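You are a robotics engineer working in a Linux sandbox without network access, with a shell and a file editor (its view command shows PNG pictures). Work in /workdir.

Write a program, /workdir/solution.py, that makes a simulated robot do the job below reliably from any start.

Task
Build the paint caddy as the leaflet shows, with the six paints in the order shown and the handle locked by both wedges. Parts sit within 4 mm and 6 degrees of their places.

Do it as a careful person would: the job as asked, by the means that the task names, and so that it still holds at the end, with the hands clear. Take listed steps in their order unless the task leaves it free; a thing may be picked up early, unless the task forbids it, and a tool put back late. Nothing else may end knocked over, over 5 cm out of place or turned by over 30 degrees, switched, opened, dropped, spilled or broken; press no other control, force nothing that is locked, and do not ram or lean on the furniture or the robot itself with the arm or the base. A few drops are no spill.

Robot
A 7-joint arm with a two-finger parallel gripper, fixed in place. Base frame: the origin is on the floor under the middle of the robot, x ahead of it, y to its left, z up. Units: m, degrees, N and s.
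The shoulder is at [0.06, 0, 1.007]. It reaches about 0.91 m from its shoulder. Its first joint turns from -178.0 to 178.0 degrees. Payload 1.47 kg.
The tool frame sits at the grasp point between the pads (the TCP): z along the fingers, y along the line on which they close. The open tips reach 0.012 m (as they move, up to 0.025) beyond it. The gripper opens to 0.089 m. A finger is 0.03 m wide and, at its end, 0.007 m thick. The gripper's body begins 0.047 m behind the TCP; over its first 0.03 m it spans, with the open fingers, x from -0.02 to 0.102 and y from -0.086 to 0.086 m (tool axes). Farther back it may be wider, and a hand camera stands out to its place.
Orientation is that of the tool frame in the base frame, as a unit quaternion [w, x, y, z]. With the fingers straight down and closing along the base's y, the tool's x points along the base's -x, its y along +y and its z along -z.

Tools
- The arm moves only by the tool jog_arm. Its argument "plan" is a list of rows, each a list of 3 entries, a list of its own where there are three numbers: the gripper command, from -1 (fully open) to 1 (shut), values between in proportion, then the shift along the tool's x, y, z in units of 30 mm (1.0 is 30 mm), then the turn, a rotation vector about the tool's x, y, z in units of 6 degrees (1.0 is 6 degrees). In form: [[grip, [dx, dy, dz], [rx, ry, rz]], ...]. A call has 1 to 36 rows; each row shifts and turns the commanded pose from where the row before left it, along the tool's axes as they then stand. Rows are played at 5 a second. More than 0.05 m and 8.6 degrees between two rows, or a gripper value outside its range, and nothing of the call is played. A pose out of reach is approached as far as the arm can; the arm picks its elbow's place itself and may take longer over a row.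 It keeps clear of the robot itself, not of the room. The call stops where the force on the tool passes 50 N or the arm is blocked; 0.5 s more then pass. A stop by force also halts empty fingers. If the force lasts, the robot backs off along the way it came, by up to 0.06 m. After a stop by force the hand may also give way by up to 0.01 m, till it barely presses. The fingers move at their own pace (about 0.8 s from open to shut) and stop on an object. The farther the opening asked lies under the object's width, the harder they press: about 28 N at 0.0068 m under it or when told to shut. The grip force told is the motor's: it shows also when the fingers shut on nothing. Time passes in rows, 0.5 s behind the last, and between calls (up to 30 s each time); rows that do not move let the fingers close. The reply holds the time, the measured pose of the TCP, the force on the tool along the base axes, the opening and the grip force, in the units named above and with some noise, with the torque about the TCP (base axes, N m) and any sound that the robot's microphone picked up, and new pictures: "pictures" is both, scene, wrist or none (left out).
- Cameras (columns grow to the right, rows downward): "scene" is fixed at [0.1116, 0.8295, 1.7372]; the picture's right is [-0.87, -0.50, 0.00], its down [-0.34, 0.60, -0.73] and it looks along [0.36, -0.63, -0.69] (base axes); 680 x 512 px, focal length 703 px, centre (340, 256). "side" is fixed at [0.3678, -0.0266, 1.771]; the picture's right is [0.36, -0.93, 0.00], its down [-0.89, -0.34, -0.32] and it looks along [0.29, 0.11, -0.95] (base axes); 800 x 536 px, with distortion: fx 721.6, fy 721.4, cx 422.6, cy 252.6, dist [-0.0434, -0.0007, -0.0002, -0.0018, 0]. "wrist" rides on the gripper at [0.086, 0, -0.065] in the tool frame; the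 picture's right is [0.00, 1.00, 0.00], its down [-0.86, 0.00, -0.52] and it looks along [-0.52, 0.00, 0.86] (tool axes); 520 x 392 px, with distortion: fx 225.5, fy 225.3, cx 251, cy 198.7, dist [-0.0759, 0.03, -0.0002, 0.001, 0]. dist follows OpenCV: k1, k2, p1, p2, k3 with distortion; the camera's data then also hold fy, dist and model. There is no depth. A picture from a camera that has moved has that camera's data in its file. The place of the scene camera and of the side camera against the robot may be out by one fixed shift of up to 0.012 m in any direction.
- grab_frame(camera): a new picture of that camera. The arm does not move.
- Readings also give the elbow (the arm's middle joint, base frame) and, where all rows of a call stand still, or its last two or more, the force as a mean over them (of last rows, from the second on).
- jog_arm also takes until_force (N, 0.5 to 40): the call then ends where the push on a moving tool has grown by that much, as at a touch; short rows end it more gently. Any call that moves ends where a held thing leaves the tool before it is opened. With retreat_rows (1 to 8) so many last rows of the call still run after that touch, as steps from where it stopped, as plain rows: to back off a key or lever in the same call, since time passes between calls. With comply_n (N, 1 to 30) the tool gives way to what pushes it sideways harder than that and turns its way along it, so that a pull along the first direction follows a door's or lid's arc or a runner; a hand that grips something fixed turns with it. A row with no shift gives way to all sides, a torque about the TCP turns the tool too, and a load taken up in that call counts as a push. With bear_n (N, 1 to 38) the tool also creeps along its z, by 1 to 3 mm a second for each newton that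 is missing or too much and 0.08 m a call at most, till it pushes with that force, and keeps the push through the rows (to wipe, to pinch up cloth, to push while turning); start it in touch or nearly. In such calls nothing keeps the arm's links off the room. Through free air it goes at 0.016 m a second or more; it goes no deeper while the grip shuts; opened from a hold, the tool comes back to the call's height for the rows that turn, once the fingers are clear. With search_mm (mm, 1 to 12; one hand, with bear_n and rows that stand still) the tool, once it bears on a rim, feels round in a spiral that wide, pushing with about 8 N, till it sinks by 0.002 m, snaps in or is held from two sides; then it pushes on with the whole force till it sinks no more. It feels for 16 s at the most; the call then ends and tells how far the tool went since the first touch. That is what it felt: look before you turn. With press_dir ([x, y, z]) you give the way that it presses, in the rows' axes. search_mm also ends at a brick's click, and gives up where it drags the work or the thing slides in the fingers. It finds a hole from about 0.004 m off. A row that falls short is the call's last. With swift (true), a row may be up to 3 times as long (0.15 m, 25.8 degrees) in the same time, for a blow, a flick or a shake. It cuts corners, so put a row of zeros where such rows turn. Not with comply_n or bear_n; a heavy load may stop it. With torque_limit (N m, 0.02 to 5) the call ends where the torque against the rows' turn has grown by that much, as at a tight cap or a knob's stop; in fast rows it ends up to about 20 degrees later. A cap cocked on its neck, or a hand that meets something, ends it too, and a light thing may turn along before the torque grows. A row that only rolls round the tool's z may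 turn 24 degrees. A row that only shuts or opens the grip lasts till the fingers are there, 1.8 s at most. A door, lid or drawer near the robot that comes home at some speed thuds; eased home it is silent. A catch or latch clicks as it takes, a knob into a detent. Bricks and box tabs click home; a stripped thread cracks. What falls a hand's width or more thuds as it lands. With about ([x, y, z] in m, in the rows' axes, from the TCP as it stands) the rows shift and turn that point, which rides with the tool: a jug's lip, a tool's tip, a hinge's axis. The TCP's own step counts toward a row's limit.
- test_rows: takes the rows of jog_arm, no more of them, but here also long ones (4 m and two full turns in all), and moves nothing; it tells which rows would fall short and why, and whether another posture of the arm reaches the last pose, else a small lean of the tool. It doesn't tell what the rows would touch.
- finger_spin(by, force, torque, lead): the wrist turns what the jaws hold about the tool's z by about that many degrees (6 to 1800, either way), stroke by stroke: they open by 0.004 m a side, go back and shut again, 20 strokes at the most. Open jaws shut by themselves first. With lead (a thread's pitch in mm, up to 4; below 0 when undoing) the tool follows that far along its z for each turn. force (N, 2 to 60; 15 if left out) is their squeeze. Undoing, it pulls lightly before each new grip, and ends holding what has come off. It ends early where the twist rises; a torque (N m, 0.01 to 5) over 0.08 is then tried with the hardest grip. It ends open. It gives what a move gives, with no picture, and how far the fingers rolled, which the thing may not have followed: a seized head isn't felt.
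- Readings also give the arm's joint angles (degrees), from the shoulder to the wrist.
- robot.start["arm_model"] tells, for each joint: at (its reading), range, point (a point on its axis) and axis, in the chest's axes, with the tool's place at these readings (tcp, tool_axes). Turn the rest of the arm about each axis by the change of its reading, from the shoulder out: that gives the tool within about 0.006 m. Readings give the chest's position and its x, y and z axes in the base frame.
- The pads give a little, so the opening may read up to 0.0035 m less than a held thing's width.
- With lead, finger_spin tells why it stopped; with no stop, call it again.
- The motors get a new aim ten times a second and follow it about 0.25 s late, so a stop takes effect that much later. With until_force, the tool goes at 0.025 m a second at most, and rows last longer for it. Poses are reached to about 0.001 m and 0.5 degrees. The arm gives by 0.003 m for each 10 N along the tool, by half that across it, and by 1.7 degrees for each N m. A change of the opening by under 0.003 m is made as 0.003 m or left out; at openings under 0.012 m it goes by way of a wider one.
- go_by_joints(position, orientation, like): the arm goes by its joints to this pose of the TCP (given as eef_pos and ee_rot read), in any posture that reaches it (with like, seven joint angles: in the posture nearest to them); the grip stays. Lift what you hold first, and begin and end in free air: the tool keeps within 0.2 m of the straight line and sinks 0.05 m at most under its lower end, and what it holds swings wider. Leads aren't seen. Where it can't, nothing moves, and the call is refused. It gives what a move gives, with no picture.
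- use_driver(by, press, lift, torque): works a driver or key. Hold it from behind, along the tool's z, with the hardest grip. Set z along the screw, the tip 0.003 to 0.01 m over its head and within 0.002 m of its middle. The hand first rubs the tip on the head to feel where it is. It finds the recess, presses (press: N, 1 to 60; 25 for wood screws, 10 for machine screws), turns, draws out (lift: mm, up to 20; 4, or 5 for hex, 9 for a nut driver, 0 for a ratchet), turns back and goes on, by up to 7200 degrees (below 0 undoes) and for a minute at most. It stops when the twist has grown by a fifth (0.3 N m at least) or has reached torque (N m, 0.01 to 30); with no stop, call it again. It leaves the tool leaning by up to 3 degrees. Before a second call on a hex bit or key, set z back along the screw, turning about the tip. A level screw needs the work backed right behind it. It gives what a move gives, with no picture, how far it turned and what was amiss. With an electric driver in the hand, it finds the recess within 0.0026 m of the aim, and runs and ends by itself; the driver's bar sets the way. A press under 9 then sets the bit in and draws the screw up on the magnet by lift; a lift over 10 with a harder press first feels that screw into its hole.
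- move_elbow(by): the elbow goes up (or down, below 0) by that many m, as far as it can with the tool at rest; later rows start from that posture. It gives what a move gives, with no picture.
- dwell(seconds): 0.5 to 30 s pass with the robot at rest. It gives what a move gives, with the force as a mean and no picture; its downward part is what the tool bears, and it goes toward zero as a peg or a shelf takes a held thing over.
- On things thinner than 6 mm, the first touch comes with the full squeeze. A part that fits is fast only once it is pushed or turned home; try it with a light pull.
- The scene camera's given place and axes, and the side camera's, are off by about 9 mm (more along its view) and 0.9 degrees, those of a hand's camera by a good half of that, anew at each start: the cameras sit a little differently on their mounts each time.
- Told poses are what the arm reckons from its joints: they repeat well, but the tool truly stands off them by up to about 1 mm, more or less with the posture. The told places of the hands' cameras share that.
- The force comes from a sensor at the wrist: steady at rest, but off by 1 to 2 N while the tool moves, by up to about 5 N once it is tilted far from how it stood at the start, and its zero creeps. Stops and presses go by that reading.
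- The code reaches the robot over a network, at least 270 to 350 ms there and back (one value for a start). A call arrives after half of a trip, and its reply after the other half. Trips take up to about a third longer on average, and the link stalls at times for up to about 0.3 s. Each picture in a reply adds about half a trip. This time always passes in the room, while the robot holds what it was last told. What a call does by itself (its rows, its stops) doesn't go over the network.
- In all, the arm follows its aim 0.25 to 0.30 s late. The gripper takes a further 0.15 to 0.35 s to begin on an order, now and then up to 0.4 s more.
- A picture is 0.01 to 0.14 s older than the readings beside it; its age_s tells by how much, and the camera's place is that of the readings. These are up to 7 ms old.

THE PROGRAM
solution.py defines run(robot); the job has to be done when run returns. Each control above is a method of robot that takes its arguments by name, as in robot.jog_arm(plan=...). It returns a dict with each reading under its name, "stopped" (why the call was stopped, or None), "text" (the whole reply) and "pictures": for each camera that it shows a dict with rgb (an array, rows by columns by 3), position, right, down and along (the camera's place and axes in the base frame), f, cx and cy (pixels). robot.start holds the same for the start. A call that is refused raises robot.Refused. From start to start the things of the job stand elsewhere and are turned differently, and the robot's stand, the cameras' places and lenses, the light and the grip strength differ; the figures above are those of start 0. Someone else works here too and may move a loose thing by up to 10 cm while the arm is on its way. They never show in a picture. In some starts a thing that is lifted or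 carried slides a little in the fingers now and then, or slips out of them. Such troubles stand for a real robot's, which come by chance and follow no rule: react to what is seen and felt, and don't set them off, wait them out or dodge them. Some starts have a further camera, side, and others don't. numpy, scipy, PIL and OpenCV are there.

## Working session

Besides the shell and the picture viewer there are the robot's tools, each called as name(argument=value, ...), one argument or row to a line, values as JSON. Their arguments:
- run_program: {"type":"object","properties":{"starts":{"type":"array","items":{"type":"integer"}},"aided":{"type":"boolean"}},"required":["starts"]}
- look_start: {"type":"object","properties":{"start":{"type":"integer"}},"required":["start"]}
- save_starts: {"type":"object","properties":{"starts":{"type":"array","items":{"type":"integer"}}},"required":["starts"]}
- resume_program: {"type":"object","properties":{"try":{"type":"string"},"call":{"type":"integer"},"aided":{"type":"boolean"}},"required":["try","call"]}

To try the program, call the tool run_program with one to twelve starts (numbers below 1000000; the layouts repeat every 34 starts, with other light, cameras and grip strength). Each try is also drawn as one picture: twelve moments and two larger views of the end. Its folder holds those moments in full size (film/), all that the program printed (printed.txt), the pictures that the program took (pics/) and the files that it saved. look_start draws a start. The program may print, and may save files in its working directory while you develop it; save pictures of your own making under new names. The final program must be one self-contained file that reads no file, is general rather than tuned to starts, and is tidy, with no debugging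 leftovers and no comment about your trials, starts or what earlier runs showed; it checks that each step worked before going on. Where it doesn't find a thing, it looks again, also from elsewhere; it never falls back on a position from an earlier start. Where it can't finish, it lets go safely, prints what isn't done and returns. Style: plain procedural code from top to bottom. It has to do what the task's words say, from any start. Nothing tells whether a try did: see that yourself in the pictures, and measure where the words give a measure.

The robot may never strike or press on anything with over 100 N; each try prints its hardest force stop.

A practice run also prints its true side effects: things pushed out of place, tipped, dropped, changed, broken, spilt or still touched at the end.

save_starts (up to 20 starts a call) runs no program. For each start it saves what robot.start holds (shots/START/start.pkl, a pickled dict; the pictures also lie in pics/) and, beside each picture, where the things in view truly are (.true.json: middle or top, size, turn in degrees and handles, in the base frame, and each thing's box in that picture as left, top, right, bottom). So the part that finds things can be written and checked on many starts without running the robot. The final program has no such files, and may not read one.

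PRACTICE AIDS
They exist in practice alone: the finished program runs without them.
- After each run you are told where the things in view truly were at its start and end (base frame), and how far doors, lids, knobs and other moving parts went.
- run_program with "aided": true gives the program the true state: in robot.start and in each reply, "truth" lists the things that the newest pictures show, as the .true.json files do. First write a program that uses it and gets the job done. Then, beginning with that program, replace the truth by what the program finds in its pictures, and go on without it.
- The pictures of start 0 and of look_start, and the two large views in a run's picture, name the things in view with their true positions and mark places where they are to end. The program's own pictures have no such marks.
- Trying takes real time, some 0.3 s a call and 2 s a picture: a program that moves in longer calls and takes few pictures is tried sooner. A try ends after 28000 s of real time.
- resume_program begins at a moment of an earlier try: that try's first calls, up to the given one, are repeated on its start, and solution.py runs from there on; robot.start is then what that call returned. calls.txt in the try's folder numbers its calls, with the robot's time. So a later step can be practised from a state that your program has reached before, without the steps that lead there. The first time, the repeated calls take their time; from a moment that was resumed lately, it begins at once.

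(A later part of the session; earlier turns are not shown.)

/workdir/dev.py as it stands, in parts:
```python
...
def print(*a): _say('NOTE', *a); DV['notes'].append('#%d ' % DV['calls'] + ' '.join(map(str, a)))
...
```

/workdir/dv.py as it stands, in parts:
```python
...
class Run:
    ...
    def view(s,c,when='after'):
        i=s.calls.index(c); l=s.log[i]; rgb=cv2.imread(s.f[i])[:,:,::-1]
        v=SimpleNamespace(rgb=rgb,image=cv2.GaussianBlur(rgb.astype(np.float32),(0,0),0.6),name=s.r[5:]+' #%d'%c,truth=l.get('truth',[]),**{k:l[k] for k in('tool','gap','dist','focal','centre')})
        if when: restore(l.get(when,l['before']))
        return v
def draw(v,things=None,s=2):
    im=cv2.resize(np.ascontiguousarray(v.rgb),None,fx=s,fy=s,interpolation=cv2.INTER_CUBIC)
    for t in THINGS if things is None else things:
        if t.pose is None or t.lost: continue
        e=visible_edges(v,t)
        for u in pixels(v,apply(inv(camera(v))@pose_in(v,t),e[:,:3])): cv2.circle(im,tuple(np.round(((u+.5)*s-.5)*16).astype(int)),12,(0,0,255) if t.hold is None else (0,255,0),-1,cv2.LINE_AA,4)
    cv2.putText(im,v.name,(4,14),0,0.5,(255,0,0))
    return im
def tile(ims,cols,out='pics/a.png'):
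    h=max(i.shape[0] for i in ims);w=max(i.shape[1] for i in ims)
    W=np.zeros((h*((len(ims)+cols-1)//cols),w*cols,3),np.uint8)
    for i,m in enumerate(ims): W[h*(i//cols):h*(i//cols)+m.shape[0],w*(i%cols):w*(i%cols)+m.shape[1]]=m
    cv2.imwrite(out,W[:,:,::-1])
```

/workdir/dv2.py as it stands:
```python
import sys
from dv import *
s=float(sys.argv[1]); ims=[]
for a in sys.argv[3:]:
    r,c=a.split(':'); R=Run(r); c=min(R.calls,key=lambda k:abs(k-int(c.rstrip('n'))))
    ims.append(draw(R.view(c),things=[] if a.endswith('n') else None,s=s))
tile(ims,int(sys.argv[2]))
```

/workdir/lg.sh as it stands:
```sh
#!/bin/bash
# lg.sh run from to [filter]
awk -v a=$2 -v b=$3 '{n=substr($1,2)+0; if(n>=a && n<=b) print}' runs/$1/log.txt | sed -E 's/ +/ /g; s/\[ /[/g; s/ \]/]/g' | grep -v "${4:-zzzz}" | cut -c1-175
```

View /workdir/pics/a.png

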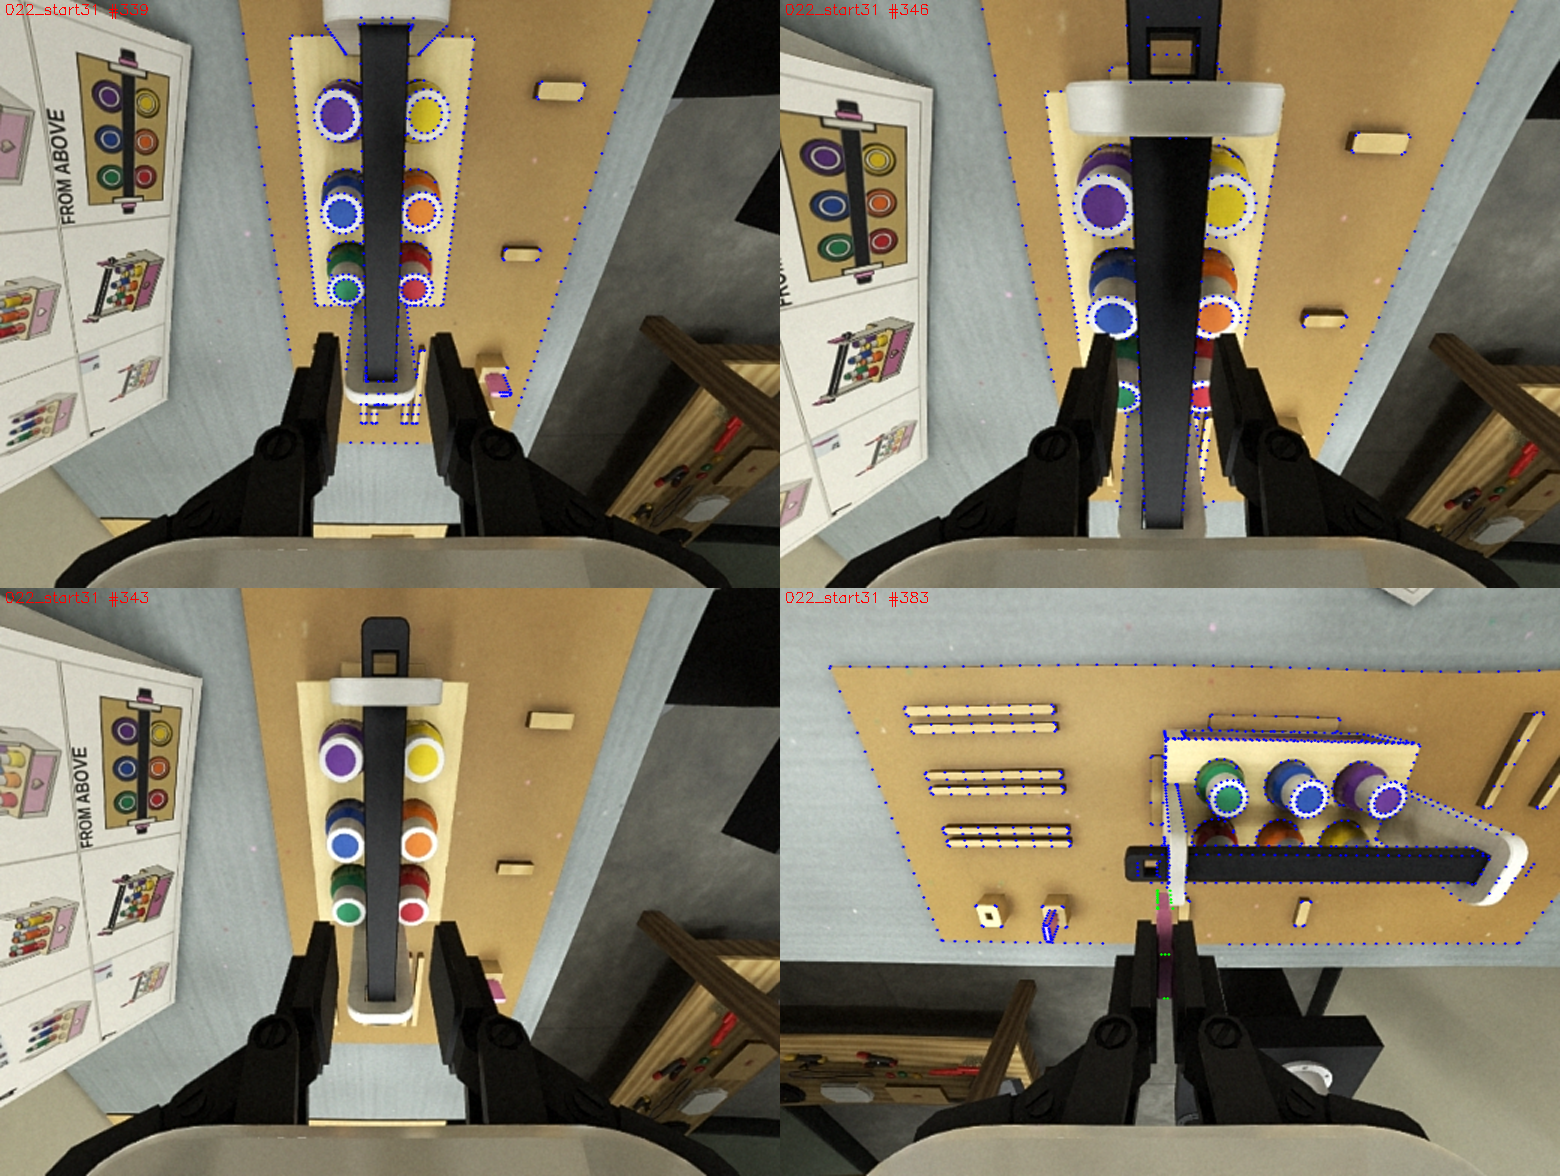

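```bash
cd /workdir && ./lg.sh 022_start13 68 110 "fit base\|fit deck" | head -70; python dv2.py 1.5 2 022_start13:80 022_start13:83
```

```text
#68 t182 move STOP [46.86 -0.21 8.96 0. 0.12 -0.02] err [-0.21 -0.05 -0.05 0.12 0. 0.02] F [-0.2, 0.1, 0.6] [-0.06, 0.0, 0.01]
#72 t188 truth caddy side [47.63 -0.25 34.36] -90.0 0
#72 t188 fit back side [0.08 0.05 -0.24 -0.01 0.01 0.08] sup 0.91 [47.18 -0.19 8.61 -0.01 0.01 -0.01]
#72 t188 fit back side [0.02 0.01 -0.01 0. 0. -0.01] sup 0.91 [47.2 -0.18 8.84 -0. 0. -0.02]
#72 t188 --- step
#72 t188 ===== divider
#72 t188 --- step
#72 t188 TAKE divider tool [-0. -0.93 56.21 -119.27 -119.27 -15.7] w 6 22.0 slack 0.0 att [15. 0.02 90.06]
#78 t200 fit divider [0.1 -0.64 -0.1 0. 0. -0.17] sup 0.93 [66.19 255.55 -0.26 -0. 0. -0.32]
#78 t200 fit divider [-0.59 0.06 -0.11 0. 0. -0.18] sup 0.94 [66.19 255.54 -0.26 -0. 0. -0.33]
#80 t205 move ok [65.52 254.36 55.26 11.83 -11.75 89.39] err [-0.43 -0.66 0.6 0.13 0.02 -0.26] F [-0.1, 0.0, 0.3] [-0.02, -0.01, 0.02]
#81 t206 fit divider [0.33 -0.12 0.03 0. -0. 0.13] sup 0.79 [66.52 255.43 -0.13 -0. 0. -0.19]
#81 t206 fit divider [0.33 -0.82 0.03 0. -0. 0.13] sup 0.80 [66.52 255.43 -0.13 -0. 0. -0.19]
#83 t209 shut 6.0 27.6 [0.0, 0.1, 0.2]
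#84 t212 move ok [66.61 252.33 14.37 -0. -0. -0.21] err [-0.14 0.1 -0.06 -0.01 -0.06 0.02] F [0.2, -0.1, -0.1] [-0.03, 0.03, 0.03]
#84 t212 PUT divider [-14.1 251.49 -0.15 -0. 0. -0.15] att [14.95 0.02 90.07]
#85 t218 move ok [-13.87 252.13 19.07 -0. -0.02 -0.05] err [0.65 0.2 0.03 0. -0. -0.1] F [0.1, 0.0, -0.1] [-0.02, 0.0, 0.03]
#86 t222 move STOP [-13.37 251.92 -0.63 -0. -0.02 -0.05] err [0.42 0.7 0.11 0. -0. -0.1] F [0.2, 0.4, 0.3] [-0.05, -0.01, 0.02]
#88 t226 --- step
#88 t226 TAKE divider tool [0. -23. 44. 127.28 127.28 0.] w 6 26 slack 0.0 att [0.01 0. 90.07]
#94 t236 truth caddy divider [-13.19 251.95 25.26] -90.0 0
#94 t236 fit divider [0.22 0.59 0.1 -0. -0. 0.03] sup 0.93 [-13.88 252.08 -0.05 -0. 0. -0.11]
#94 t236 fit divider [0.22 -0.11 0.1 -0. -0. 0.03] sup 0.93 [-13.88 252.08 -0.05 -0. 0. -0.11]
#96 t243 move ok [-13.68 228.46 43.16 0.12 0.13 89.95] err [-0.62 0.24 0.79 0.16 -0.01 -0.06] F [-0.1, 0.1, 0.2] [-0.03, -0.02, 0.03]
#97 t244 fit divider [0.27 -1.47 0.17 0. -0. -0.02] sup 0.93 [-13.61 250.61 0.02 -0. -0. -0.13]
#97 t244 fit divider [0.27 1.19 0.14 0. -0. -0.02] sup 0.92 [-13.61 250.47 -0.02 -0. -0. -0.13]
#99 t247 shut 6.0 28.0 [0.0, 0.0, 0.1]
#101 t267 move ok [-0.45 -0.05 78.61 -0.16 0. 29.69] err [0.3 -0.5 -0.8 0.05 -0.16 0.31] F [-0.4, -0.1, -0.1] [0.01, -0.05, 0.03]
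#102 t268 HELD truth-est [5.73 -0.57 18.34] yaw -60.0 tilt 0 est [-0.07 0.03 29.69]
#102 t268 hold [-0.71 -0.09 14.26 0.11 -0.34 -0.05] sup 0.95 slid 14.3 turned 0.4 SLID
#103 t271 move STOP [-4.52 0.48 66.88 -0.1 0.64 11.15] err [0.77 -3.4 0.27 0.63 0.1 -0.3] F [-2.2, -0.3, -0.3] [-0.03, 0.0, 0.26]
#104 t272 move ok [-7.78 0.89 75.48 0.06 1.29 11.15] err [0.81 -2.5 -0.47 0.63 0.23 0.] F [-0.2, 0.2, 0.0] [-0.06, -0.03, 0.02]
#105 t274 truth caddy side [-46.32 2.09 34.29] -91.0 0
#105 t274 HELD truth-est [6.84 0.56 4.14] yaw -79.0 tilt 1 est [0.09 1.31 11.19]
#105 t274 hold [-0. 0.04 0. 0.08 -0. -0.06] sup 0.93 slid 14.3 turned 0.4 SLID
#106 t275 move STOP [-8.1 -0.11 73.13 0.04 1.38 10.73] err [0.58 -1.83 0.36 0.45 0.11 -0.02] F [-3.2, -1.1, 0.6] [0.08, 0.03, 0.37]
#107 t277 move ok [-3.05 1.99 68.4 0.47 0.52 -0.06] err [1.41 -2.43 -0.22 0.52 0.47 0.06] F [-3.9, 0.6, 1.9] [0.26, 0.21, 0.45]
#108 t278 truth caddy side [-37.72 6.14 61.25] -94.0 16
#108 t278 truth caddy side [52.4 -0.35 35.26] -94.0 16
#108 t278 HELD truth-est [7.16 -0.99 -9.54] yaw -91.0 tilt 3 est [0.48 0.62 -0.13]
#108 t278 truth caddy base [21.37 1.14 99.25] -94.0 16
#108 t278 hold [2.05 -0.42 -14.42 0.09 -3.08 -0.27] sup 0.93 slid 12.9 turned 3.4 SLID
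#109 t282 move ok [-0.92 1.28 64.06 0.15 -0.02 -0.22] err [1.18 -1.03 -0.93 -0.03 0.15 0.22] F [-4.0, 0.2, 2.3] [0.26, 0.13, 0.47]
#110 t284 move STOP [-0.68 1.7 59.82 0.07 -0.27 0.02] err [1.63 -0.95 0.05 -0.27 0.07 -0.03] F [-2.9, 0.7, 0.8] [0.12, 0.03, 0.32]
```

View /workdir/pics/a.png

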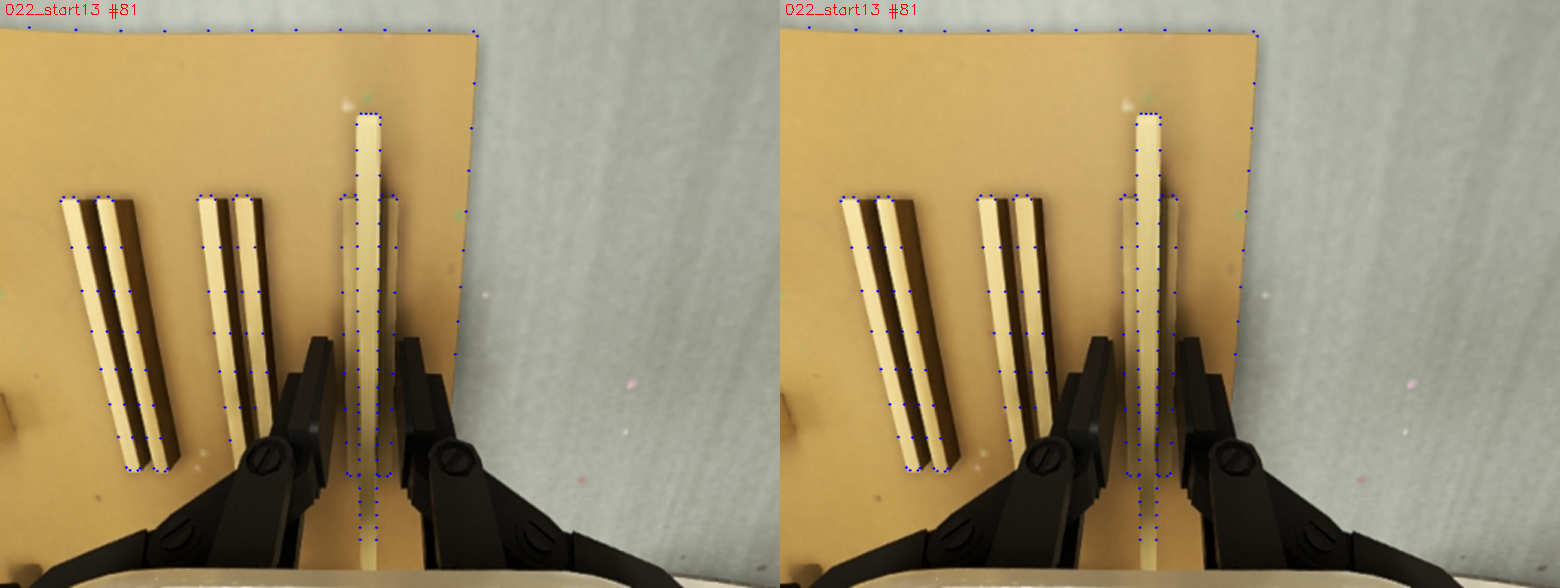

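```bash
cd /workdir && python dv2.py 1.5 2 022_start13:102 022_start13:97 022_start31:79 022_start31:57; grep -h "HELD truth" runs/02[12]*/log.txt | sed -E 's/ +/ /g; s/\[ /[/g' | awk '{gsub(/[\[\]]/,""); if ($5*$5>4 || $7*$7>9) print}' | awk '{k=int($5+0.5)" "int($7+0.5); if(k!=p) print; p=k}' | head -60
```

```text
#35 t103 HELD truth-est -1.56 0.6 -10.81 yaw -90.0 tilt 2 est 0.22 0.05 0.03
#286 t787 HELD truth-est 2.04 0.93 0.33 yaw -70.0 tilt 4 est -0.19 -0. -0.1 
#298 t808 HELD truth-est 2.74 1.44 0.88 yaw -70.0 tilt 4 est -0. -0.09 0.12
#306 t822 HELD truth-est 2.18 0.72 0.14 yaw -70.0 tilt 3 est -0.21 0.02 0.13
#310 t829 HELD truth-est 2.37 0.85 0.85 yaw -70.0 tilt 3 est -0.21 0.04 0.1 
#318 t843 HELD truth-est 2.43 1.03 0.07 yaw -70.0 tilt 4 est 0.12 -0.06 -0.17
#322 t850 HELD truth-est 2.8 0.63 0.8  yaw -70.0 tilt 4 est 0.12 -0.04 -0.14
#330 t864 HELD truth-est 2.75 1.58 0.49 yaw -70.0 tilt 4 est 0.14 0.02 -0.1 
#96 t248 HELD truth-est 1.01 0.21 -3.1  yaw -90.0 tilt 1 est 0.3 0.04 0.04
#83 t220 HELD truth-est 2.41 0.06 -0.09 yaw -60.0 tilt 0 est -0.14 -0.13 29.86
#33 t95 HELD truth-est -1.36 -0.32 3.84 yaw -90.0 tilt 0 est 0.05 -0.06 -0.12
#35 t98 HELD truth-est -1.27 0. 4.64 yaw -90.0 tilt 0 est 0.07 -0. 0.04
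#39 t104 HELD truth-est -1.91 0.29 3.53 yaw -90.0 tilt 0 est 0.18 0.14 0.2 
#102 t268 HELD truth-est 5.73 -0.57 18.34 yaw -60.0 tilt 0 est -0.07 0.03 29.69
#105 t274 HELD truth-est 6.84 0.56 4.14 yaw -79.0 tilt 1 est 0.09 1.31 11.19
#108 t278 HELD truth-est 7.16 -0.99 -9.54 yaw -91.0 tilt 3 est 0.48 0.62 -0.13
#112 t287 HELD truth-est 8.86 0.3 -2.63 yaw -92.0 tilt 13 est -0.29 -0.35 -0.71
#115 t302 HELD truth-est 8.01 0.25 0.72 yaw -92.0 tilt 11 est 11.53 -0.81 -1.58
#118 t307 HELD truth-est 7.93 0.34 2.42 yaw -93.0 tilt 7 est 11.15 -1. -2.35
#121 t312 HELD truth-est 7.54 0.52 1.14 yaw -94.0 tilt 6 est 5.34 -1.46 -2.94
#124 t317 HELD truth-est 7.23 0.04 0.42 yaw -93.0 tilt 6 est 5.52 -1.76 -2.62
#127 t322 HELD truth-est 7.11 0.47 1.57 yaw -93.0 tilt 4 est 5.37 -2.24 -2.4 
#130 t327 HELD truth-est 5.78 0.14 2.44 yaw -93.0 tilt 2 est 5.22 -2.26 -2.49
#206 t564 HELD truth-est -1.76 -0.09 13.59 yaw -81.0 tilt 1 est 0.01 -0.09 -0.07
#156 t405 HELD truth-est 0.44 0.57 3.7  yaw -91.0 tilt 0 est -0.02 0.07 0.23
#141 t368 HELD truth-est 1.3 -0.2 -7.22 yaw -90.0 tilt 0 est -0.11 0.21 -0.15
#144 t373 HELD truth-est 1.48 0.31 -8.19 yaw -90.0 tilt 0 est -0.28 -0.01 -0.23
#147 t378 HELD truth-est 1.15 0.45 -13.73 yaw -90.0 tilt 0 est 0.01 0.12 0.2 
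#150 t383 HELD truth-est 1.56 -0.12 -17.21 yaw -90.0 tilt 0 est -0.05 -0.11 0.12
#153 t387 HELD truth-est 1.73 -0.46 -23.8  yaw -90.0 tilt 0 est 0.25 -0.19 -0.07
#159 t399 HELD truth-est 1.43 0.31 -15.59 yaw -90.0 tilt 1 est -0.23 -0.13 -0.29
#162 t403 HELD truth-est 1.65 -0.17 -24.38 yaw -90.0 tilt 1 est -0.08 -0.03 0.18
#341 t890 HELD truth-est -1.38 0.36 3.69 yaw -100.0 tilt 0 est -0.03 -0.11 0.16
#483 t1251 HELD truth-est -2.22 0.26 -0.27 yaw -90.0 tilt 0 est -0.04 -0.08 0.05
#161 t438 HELD truth-est 0.68 -0.06 15.66 yaw -80.0 tilt 0 est -0.14 -0.13 0.32
#210 t566 HELD truth-est 0.47 0.19 3.52 yaw -81.0 tilt 0 est -0.08 0.01 -0.14
#107 t295 HELD truth-est -0.05 -0.14 4.72 yaw -90.0 tilt 1 est 0.05 0. -0.31
#350 t896 HELD truth-est -3.99 0.17 -0.18 yaw -90.0 tilt 0 est -0.13 -0.02 0.11
#366 t921 HELD truth-est -6.71 -0.03 0.06 yaw -90.0 tilt 0 est -0.12 -0.07 -0. 
#424 t1056 HELD truth-est -8.23 -0.67 -0.18 yaw -90.0 tilt 0 est -0.05 -0.12 -0.33
#775 t1969 HELD truth-est -2.25 -0.59 0.61 yaw -90.0 tilt 0 est -0.01 -0.07 0.13
#779 t1978 HELD truth-est -2.05 -0.87 -0.09 yaw -90.0 tilt 0 est -0.02 -0.04 0.21
#783 t1987 HELD truth-est -2.41 0.02 0.61 yaw -90.0 tilt 0 est -0.03 -0.04 0.15
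#799 t2024 HELD truth-est -2.17 -0.31 0.31 yaw -90.0 tilt 0 est -0.07 -0.03 0.21
#803 t2033 HELD truth-est -2.59 -0.39 0.31 yaw -90.0 tilt 0 est -0.09 -0.05 0.18
#807 t2042 HELD truth-est -2.74 0.04 0.51 yaw -90.0 tilt 1 est 0.38 0.1 -0.3 
#811 t2052 HELD truth-est -2.36 0.14 -0.09 yaw -90.0 tilt 0 est -0.14 -0.02 0.16
#281 t783 HELD truth-est 0.61 -0.33 3.65 yaw -82.0 tilt 0 est 0.01 0.05 -0.24
#401 t1076 HELD truth-est -2.07 0.17 0.96 yaw -90.0 tilt 0 est -0.04 0.2 0.09
#416 t1094 HELD truth-est -2.78 -0.12 -1.18 yaw -90.0 tilt 0 est 0.1 -0.05 -0.06
```

View /workdir/pics/a.png

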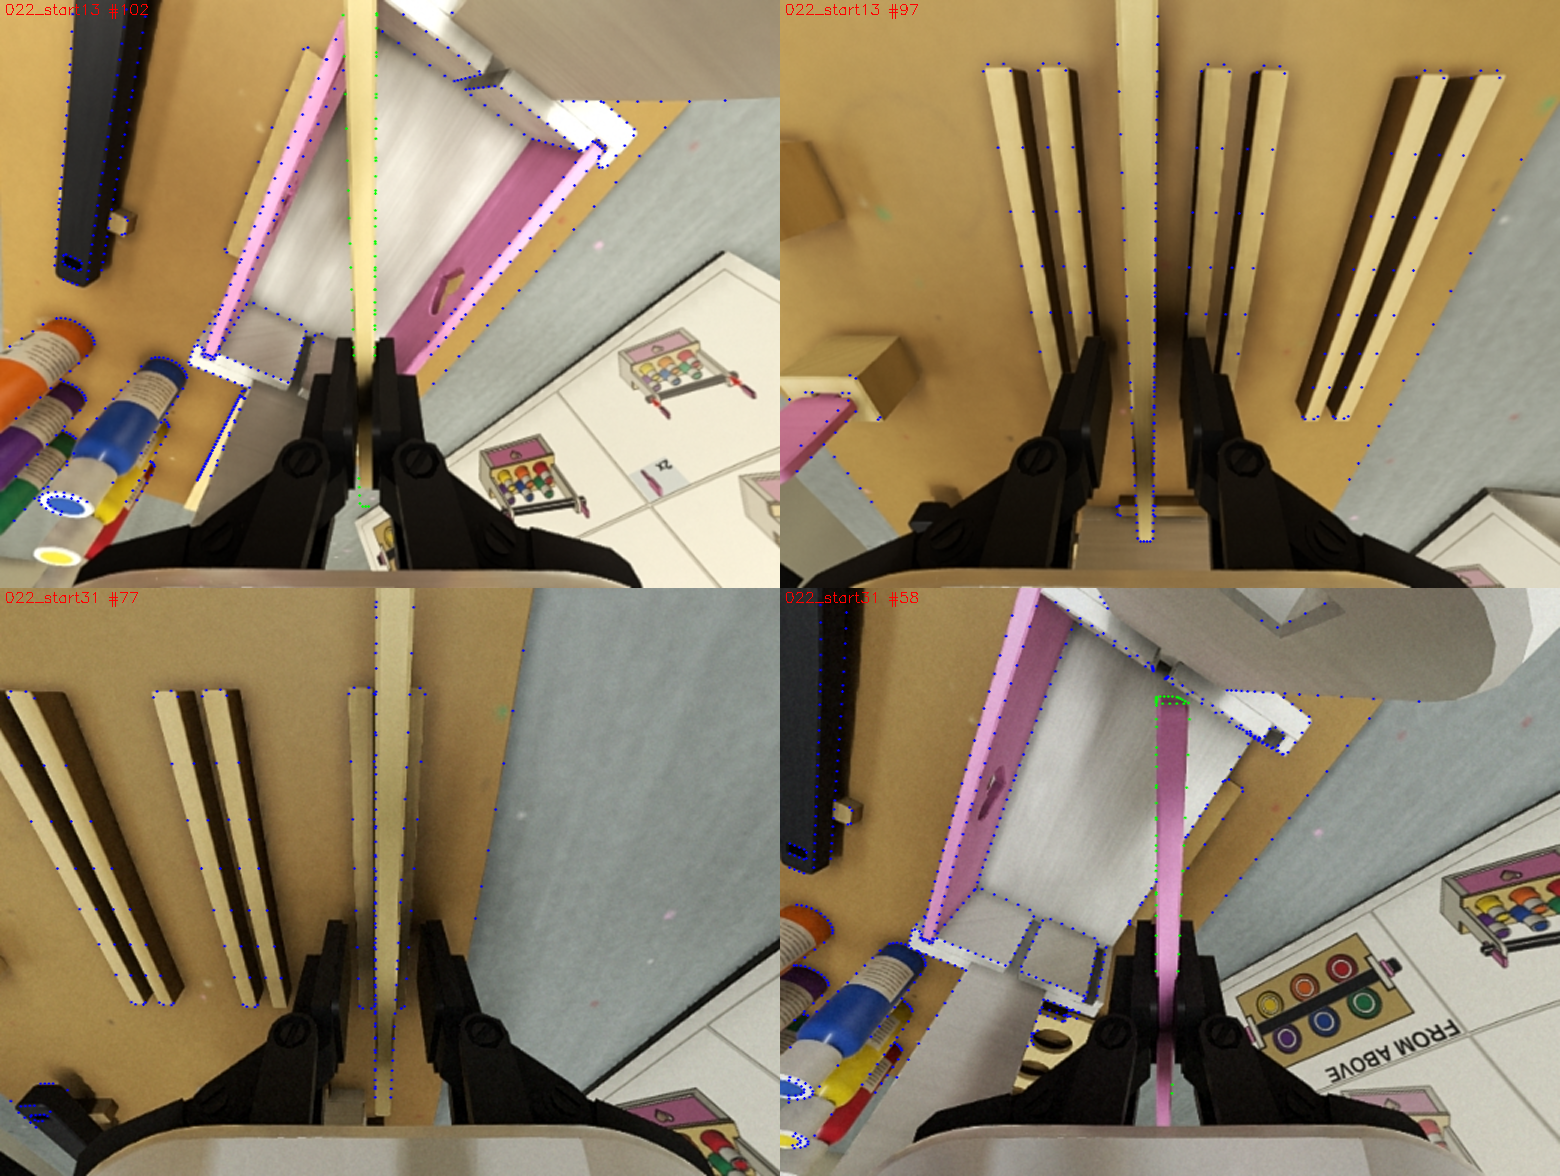

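```bash
cd /workdir && ./lg.sh 022_start22 118 200 "fit base\|fit deck" | head -90
```

```text
#123 t314 fit divider [-0.56 0.4 0.17 -0. -0. -0.] sup 0.98 [66.45 254.78 0.11 0. 0. -0.39]
#123 t314 fit divider [0.14 -0.3 0.17 -0. 0. -0.] sup 0.98 [66.45 254.78 0.11 0. 0. -0.39]
#125 t320 move ok [66.1 231.84 42.49 -0.12 0.12 89.66] err [0.05 -0.2 1.62 -0. -0.15 -0.05] F [0.0, -0.5, -0.1] [0.08, 0.01, -0.01]
#126 t322 fit divider [-0.09 -1.95 0.07 0. 0. 0.06] sup 0.92 [66.35 252.84 0.01 0. 0. -0.33]
#126 t322 fit divider [-0.09 0.68 0.02 0. 0. 0.07] sup 0.92 [66.36 252.66 -0.04 0. 0. -0.33]
#128 t325 shut 6.0 27.7 [0.0, -0.1, 0.0]
#131 t351 move ok [0.1 0.32 78.03 0.16 -0.01 29.82] err [0.11 0.14 0.2 -0.05 0.15 0.18] F [0.1, 0.0, 0.0] [-0.02, 0.03, -0.02]
#132 t352 HELD truth-est [1.59 -0.09 -1.88] yaw -60.0 tilt 0 est [0.02 -0.03 29.89]
#132 t352 hold [0.16 0.17 0. 0.01 0. -0.05] sup 1.00 slid 0.2 turned 0.0 
#133 t355 move ok [-0.31 -0.56 68.93 -0.08 0.09 0.03] err [-0.5 -0.23 0.04 0.09 -0.08 -0.03] F [0.1, -2.2, -0.4] [-0.03, 0.01, -0.02]
#134 t356 HELD truth-est [1.09 0.42 -0.85] yaw -90.0 tilt 0 est [-0.17 0.03 0.12]
#134 t356 hold [0.2 -0.07 0. -0. 0. 0.05] sup 0.97 slid 0.4 turned 0.0 
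#135 t358 move ok [0.54 -0.92 64.02 0. -0.16 0.03] err [-0.92 0.43 -1.02 -0.16 0. -0.03] F [0.0, -3.4, 1.2] [0.05, 0.06, 0.01]
#136 t361 move STOP [0.28 -0.85 57.86 -0.16 0. -0.13] err [-0.72 0.23 -0.05 0. -0.16 0.13] F [1.1, -2.4, 0.4] [0.0, 0.04, -0.11]
#137 t362 move ok [-1.01 -0.65 66.76 -0.16 0.16 0.03] err [-0.52 -0.87 1.18 0.16 -0.16 -0.03] F [0.1, -2.9, -1.6] [-0.11, 0.04, 0.0]
#138 t364 HELD truth-est [1.42 -0.26 -1.8] yaw -90.0 tilt 0 est [-0.28 0.1 0.09]
#138 t364 hold [0.15 -0.02 0. -0. 0. 0.02] sup 0.97 slid 0.5 turned 0.0 
#139 t365 move STOP [-0.12 -0.91 65.89 -0.24 0.08 -0.19] err [-0.42 0.1 -0.03 0.05 -0.15 0.18] F [0.5, -3.0, -1.1] [-0.13, 0.03, -0.05]
#140 t367 move ok [0.04 -0.87 67.26 -0.08 0.24 -0.19] err [-0.8 0.17 0.7 0.24 -0.08 0.19] F [0.2, -3.9, -1.5] [-0.25, 0.03, -0.03]
#141 t368 HELD truth-est [1.3 -0.2 -7.22] yaw -90.0 tilt 0 est [-0.11 0.21 -0.15]
#141 t368 hold [-0.53 -0.01 -5.73 0. -0. 0.02] sup 0.96 slid 0.2 turned 0.0 
#142 t370 move STOP [1.14 -1.36 66.93 0. 0. -0.36] err [-1.04 0.63 -0.02 -0.04 0.02 0.33] F [0.8, -3.1, -0.7] [-0.19, 0.05, -0.07]
#143 t372 move ok [0.37 -1.01 66.14 -0.16 0. -0.2] err [-0.86 0.3 1.8 0. -0.16 0.2] F [0.3, -3.9, -1.7] [-0.34, 0.03, -0.03]
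#144 t373 HELD truth-est [1.48 0.31 -8.19] yaw -90.0 tilt 0 est [-0.28 -0.01 -0.23]
#144 t373 hold [0.02 -0.01 -6.85 -0. 0. 0.01] sup 0.97 slid 0.3 turned 0.0 
#145 t375 move STOP [0.64 -1.39 72.71 -0.08 -0.08 -0.17] err [-0.81 0.37 -0.03 -0.08 0.04 0.09] F [0.3, -3.7, -0.6] [-0.11, 0.0, -0.05]
#146 t377 move ok [-0.83 -0.81 67.73 0. 0.16 0.15] err [-0.81 -0.6 0.27 0.16 0. -0.15] F [0.0, -3.9, -1.4] [-0.24, 0.0, -0.02]
#147 t378 HELD truth-est [1.15 0.45 -13.73] yaw -90.0 tilt 0 est [0.01 0.12 0.2]
#147 t378 hold [-0.02 0.03 -12.88 0. -0. -0.02] sup 0.97 slid 0.1 turned 0.0 
#148 t380 move STOP [0.69 -1.38 75.84 0.24 0.08 0.19] err [-1.26 0.84 0.16 0.04 0.24 -0.09] F [0.3, -3.9, -0.9] [-0.27, 0.01, -0.05]
#149 t382 move ok [0.06 0.38 67.97 -0.08 -0.08 0.19] err [0.46 0.05 -0.01 -0.08 -0.08 -0.19] F [0.1, -3.8, -1.5] [-0.27, 0.04, -0.01]
#150 t383 truth caddy side [-46.98 0.07 37.4] -90.0 2
#150 t383 truth caddy side [47.02 0.15 37.4] -90.0 2
#150 t383 HELD truth-est [1.56 -0.12 -17.21] yaw -90.0 tilt 0 est [-0.05 -0.11 0.12]
#150 t383 truth caddy base [0.02 1.1 90.4] -90.0 2
#150 t383 hold [0.07 -0.02 -15.79 -0. -0. -0.] sup 0.97 slid 0.1 turned 0.0 
#151 t384 move STOP [0.61 -1.9 82.5 0.08 -0.08 0.01] err [-1.13 0.48 0. -0.03 0.1 0.03] F [-0.1, -3.6, -0.8] [-0.24, -0.06, -0.05]
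#152 t386 move ok [0.81 0.59 67.76 0.24 -0.08 0.01] err [0.31 0.72 0.33 -0.08 0.24 -0.01] F [-0.3, -3.8, -1.9] [-0.3, 0.02, -0.01]
#153 t387 HELD truth-est [1.73 -0.46 -23.8] yaw -90.0 tilt 0 est [0.25 -0.19 -0.07]
#153 t387 hold [0.01 0.04 -22.68 0. -0. -0.01] sup 0.97 slid 0.1 turned 0.0 
#154 t389 move STOP [1.01 -0.9 90.92 0.16 -0.16 -0.2] err [-0.65 0.61 -0.43 -0.07 0.04 0.11] F [0.2, -3.6, -0.6] [-0.14, -0.01, -0.03]
#155 t390 move ok [1.26 1.19 68.94 0. -0.32 -0.04] err [1.19 0.83 -0.94 -0.32 -0. 0.04] F [-0.3, -2.3, -0.4] [-0.27, 0.02, 0.01]
#156 t392 truth caddy divider [1.02 2.46 126.97] -90.0 1
#156 t392 hold [0.06 0.09 -31.3 0. -0. -0.05] sup 0.97 slid 0.5 turned 0.0 
#157 t396 move STOP [1.07 -1.61 75.76 0.08 -0.4 -0.2] err [-1.27 0.85 -0.08 -0.33 0.04 0.24] F [-0.2, -4.0, -0.9] [-0.24, 0.01, 0.01]
#158 t398 move ok [0.1 -0.35 67.77 -0.24 -0.08 -0.36] err [-0.09 -0.12 0.13 -0.08 -0.24 0.36] F [0.6, -3.9, -1.8] [-0.32, 0.06, -0.04]
#159 t399 HELD truth-est [1.43 0.31 -15.59] yaw -90.0 tilt 1 est [-0.23 -0.13 -0.29]
#159 t399 hold [0.02 0.09 -15.77 -0. 0. 0.02] sup 0.97 slid 0.5 turned 0.0 
#160 t400 move STOP [0.49 -0.87 84.23 -0.24 -0.08 -0.18] err [-0.69 0.63 -0.72 -0.01 -0.13 -0.1] F [-0.6, -3.8, -0.1] [-0.18, 0.05, 0.06]
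#161 t402 move ok [0.36 0.53 68.06 -0.08 -0.08 0.14] err [0.63 0.33 -0.09 -0.08 -0.08 -0.14] F [-0.2, -3.8, -1.3] [-0.21, 0.05, 0.03]
#162 t403 HELD truth-est [1.65 -0.17 -24.38] yaw -90.0 tilt 1 est [-0.08 -0.03 0.18]
#162 t403 hold [-0.11 0.04 -24.26 0. -0. -0.01] sup 0.97 slid 0.5 turned 0.0 
#163 t405 move STOP [0.91 -0.76 91.64 -0. 0. 0.23] err [-0.76 0.79 -0.03 0.02 0.04 -0.06] F [-0.1, -3.7, -1.4] [-0.24, 0.03, 0.01]
#164 t407 move ok [0.01 0.35 68. -0. 0. 0.23] err [0.35 0.11 -0. 0. -0. -0.23] F [0.0, -3.2, -1.5] [-0.25, 0.03, 0.0]
#165 t408 hold [0. 0.01 -31.66 0. -0. -0.01] sup 0.97 slid 0.5 turned 0.0 
#166 t410 move STOP [0.72 -0.07 98.49 -0. -0.16 0.04] err [-0.37 0.46 0.04 -0.13 0.03 0.07] F [0.2, -3.2, -1.1] [-0.22, -0.01, -0.04]
#167 t411 move ok [0.32 0.04 67.8 -0. -0.16 0.04] err [0.04 0.11 0.2 -0.16 -0. -0.04] F [0.2, -3.1, -0.9] [-0.19, 0.02, -0.02]
#168 t412 truth caddy divider [0.11 1.26 131.96] -90.0 1
#168 t412 hold [0. 0.11 -38.42 -0. 0. 0.01] sup 0.97 slid 0.5 turned 0.0 
#169 t414 move STOP [0.81 0.87 104.57 0.24 -0.08 -0.07] err [0.33 0.33 0.13 0. 0.23 0.15] F [0.2, -3.0, -1.4] [-0.23, 0.02, -0.03]
#170 t415 move ok [-0.06 -0. 68.41 -0. 0.17 -0.07] err [-0. 0.16 -0.41 0.17 -0. 0.07] F [0.1, -3.0, -1.3] [-0.21, 0.06, 0.01]
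#171 t417 truth caddy divider [0.39 1.61 138.91] -90.0 1
#171 t417 hold [0.18 0.1 -45. 0. -0. -0.06] sup 1.00 slid 0.9 turned 0.1 
#172 t421 move STOP [-0.17 -0.02 93.86 -0. 0.17 -0.22] err [-0.76 0.16 0.07 0.11 -0.02 0.12] F [0.3, -3.3, -1.1] [-0.25, 0.04, -0.03]
#173 t422 move ok [-0.47 -0.42 68.1 -0. 0.17 -0.22] err [-0.42 -0.32 -0.1 0.17 -0. 0.22] F [0.0, -2.9, -1.4] [-0.25, 0.03, 0.0]
#174 t423 hold [0. -0.14 -33.62 -0. 0. 0.05] sup 0.97 slid 0.6 turned 0.0 
#175 t427 move STOP [0.04 -0.5 86. 0.24 -0.08 -0.11] err [-0.25 0. 0.08 -0.13 0.24 0.12] F [0.6, -3.0, -0.6] [-0.08, 0.06, -0.04]
#176 t428 move ok [-1.27 0. 68.01 -0. 0.33 0.22] err [0.01 -0.79 -0.01 0.33 -0. -0.22] F [0.4, -3.2, -1.2] [-0.26, 0.04, -0.03]
#176 t428 NOTE divider: it does not go in
#176 t428 --- step
#176 t428 PUT divider [-89.67 7.34 -0.06 -0. -0. 0.] att [0. -0.01 89.94]
#178 t445 move ok [-90.97 9.08 18.1 0.49 0.33 0.22] err [1.15 -0.82 1.04 0.33 0.49 -0.22] F [0.2, -0.1, -0.5] [0.0, 0.03, -0.02]
#179 t450 move ok [-91.47 9.79 -7.7 0.49 0.33 0.22] err [1.85 -1.32 0.84 0.33 0.49 -0.22] F [0.2, 0.3, -0.2] [-0.05, 0.03, -0.01]
#181 t455 --- step
#181 t455 TAKE divider tool [0. -23. 44. 127.28 127.28 0.] w 6 26 slack 0.0 att [-0.01 0. 89.99]
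#187 t464 truth caddy divider [-91.06 9.04 25.86] -90.0 0
#187 t464 fit divider [-1.11 2.71 -0.04 0. -0. 0.11] sup 0.98 [-90.78 10.05 -0.1 -0. -0. 0.11]
#187 t464 fit divider [0.29 -0.09 -0.04 0. 0. 0.12] sup 0.98 [-90.78 10.06 -0.1 -0. -0. 0.12]
#189 t469 move ok [-91.26 -12.57 42.85 -0.12 0.12 90.09] err [0.38 -0.52 1.04 -0. -0.15 0.02] F [0.5, 0.0, 0.4] [0.01, 0.08, -0.01]
#190 t470 fit divider [-0.15 -1.04 0.11 0. -0. 0.05] sup 0.90 [-90.93 9.01 0.05 -0. -0. 0.17]
#190 t470 fit divider [-0.14 0.95 0.08 0. -0. 0.05] sup 0.90 [-90.93 8.9 0.02 -0. -0. 0.16]
#192 t474 shut 6.0 27.4 [0.3, 0.2, 0.4]
#193 t482 move ok [-0.27 -0.68 77.53 0.16 0.2 29.85] err [-0.6 -0.52 0.73 0.15 0.2 0.14] F [0.4, 0.2, -0.1] [-0.04, 0.07, -0.01]
#194 t483 HELD truth-est [0.53 0.47 -0.09] yaw -60.0 tilt 0 est [0.03 0.1 29.81]
#194 t483 hold [0. 0.12 0. 0.01 -0. -0.03] sup 0.88 slid 0.1 turned 0.0 
#195 t486 move ok [0.23 -0.06 69.03 -0. 0.17 0.14] err [-0.06 0.42 -0.03 0.17 -0. -0.14] F [0.4, -0.3, -0.4] [-0.02, 0.05, -0.02]
#196 t488 HELD truth-est [0.43 -0.2 0.09] yaw -90.0 tilt 0 est [0. 0.1 0.16]
#196 t488 hold [0.02 -0.03 1.01 -0. 0. 0.05] sup 0.97 slid 1.0 turned 0.0 
#197 t490 move ok [0.69 -0.11 62.46 0. 0.17 0.18] err [-0.11 0.9 0.54 0.16 0. -0.18] F [0.3, -0.9, -0.4] [-0.07, 0.06, -0.01]
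#198 t493 move ok [0.49 -0.17 51.43 -0.08 0.08 0.1] err [-0.11 0.6 -0.46 0.08 -0.08 -0.1] F [0.4, -0.4, 0.4] [-0.03, 0.05, -0.02]
```

```bash
cd /workdir && ./lg.sh 022_start16 20 70 "fit base\|fit deck" | head -40; ls runs/022_start16; python - <<'E'
from dv import *
R=Run('022_start16'); print(R.calls[-8:])
tile([draw(R.view(c),s=1.5) for c in R.calls[-4:-2]],2)
E
```

```text
#21 t54 fit bottle [-0.61 -0.67 0.06 -0. 0. 0.] sup 0.93 [-80.06 -185.05 -0.08 0. 0.01 0.01]
#21 t54 fit bottle [-0.14 -0.02 0.03 0. -0. 0.] sup 0.87 [-150.03 -254.96 -0.1 0. 0.01 0.01]
#21 t54 fit bottle [-0.64 -0.06 -0.07 -0. 0. 0.] sup 0.83 [-80.03 -254.94 -0.2 0. 0.01 0.01]
#21 t54 fit bottle [-0.12 -0.53 0.14 -0. 0. 0.] sup 0.92 [-150.08 -184.97 0.01 0. 0.01 0.01]
#21 t54 fit bottle [-0.16 0.42 -0.14 -0. 0. 0.] sup 0.83 [-149.99 -325.02 -0.27 0. 0.01 0.01]
#21 t54 fit bottle [-0.73 0.56 0.14 -0. 0. 0.] sup 0.81 [-80.06 -324.82 0.01 0. 0.01 0.01]
#21 t54 fit bottle [-0.71 0.73 0.05 -0. -0. -0.] sup 0.24 [17.39 -239.06 -0.09 0. 0.01 0.01]
#21 t54 fit bottle [1.87 0.78 -0. -0. -0. 0.] sup 0.20 [-14.53 -239.05 -0.14 0. 0.01 0.01]
#21 t54 ===== front side
#21 t54 --- step
#21 t54 TAKE front side tool [0. 0. 44. 127.28 127.28 0.] w 6 26 slack 0.0 att [0. 0. 89.96]
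#25 t67 fit front side [0.17 0.56 0.15 -0. -0. -0.05] sup 1.00 [-44.85 255.57 0.02 0. 0.01 -0.04]
#25 t67 fit front side [0.17 -0.14 0.15 -0. -0. -0.05] sup 1.00 [-44.85 255.57 0.02 0. 0.01 -0.04]
#27 t73 move ok [-44.49 255.62 44.14 -0.13 0.13 90.05] err [0.06 0.36 -0.12 -0.01 -0.17 -0.09] F [0.6, 0.1, 0.1] [-0.01, 0.09, -0.01]
#28 t75 fit front side [0.08 0.02 0.23 0. 0. 0.02] sup 0.98 [-44.78 255.58 0.09 0. 0.01 -0.02]
#28 t75 fit front side [0.08 0.06 0.22 0. 0. 0.02] sup 0.92 [-44.77 256.33 0.08 0. 0.01 -0.02]
#30 t78 shut 5.9 25.6 [0.5, 0.1, 0.3]
#31 t82 STOPPED stopped in row 9: the held thing left the tool; the commanded pose is now the measured one [24.7, 40.4, 3.5, 83.3, -2.7, 56.4, -61.2]
#31 t82 NOTE front side: it slipped out of the fingers
#31 t82 --- step
#36 t92 truth caddy side [-85.06 231.89 3.44] -90.0 90
#46 t111 fit work board [-0.26 -0.19 0.04 0. -0. -0.02] sup 0.94 [-45.39 -0.04 -0.1 0. 0.01 -0.01]
#46 t111 SPOT front side True 12s sup 0.95
#46 t111 SETTLED mid [-85.11 231.97 4.34] rot [128.71 0.49 -125.61] slant 91 height None
#46 t111 --- step
#46 t111 NOTE front side: there is no way to stand it up
#46 t111 --- step
#46 t111 NOTE front side: there is no way to stand it up
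#46 t111 --- step
#46 t111 NOTE front side: there is no way to stand it up
#46 t111 --- step
#46 t111 NOTE front side: there is no way to stand it up
#46 t111 --- step
#46 t111 NOTE front side: there is no way to stand it up
#46 t111 --- step
#46 t111 NOTE front side: there is no way to stand it up
#46 t111 end ['front side', 'back side', 'divider', 'deck', 'green paint', 'blue paint', 'purple paint', 'red paint', 'orange paint', 'yellow paint', 'handle', 'left wedge', '
calls.txt
film
film.png
log.pkl
log.txt
pics
printed.txt
solution.py
spot_46.pkl
state_21.pkl
state_31.pkl
state_46.pkl
[25, 28, 36, 38, 40, 42, 44, 46]
```

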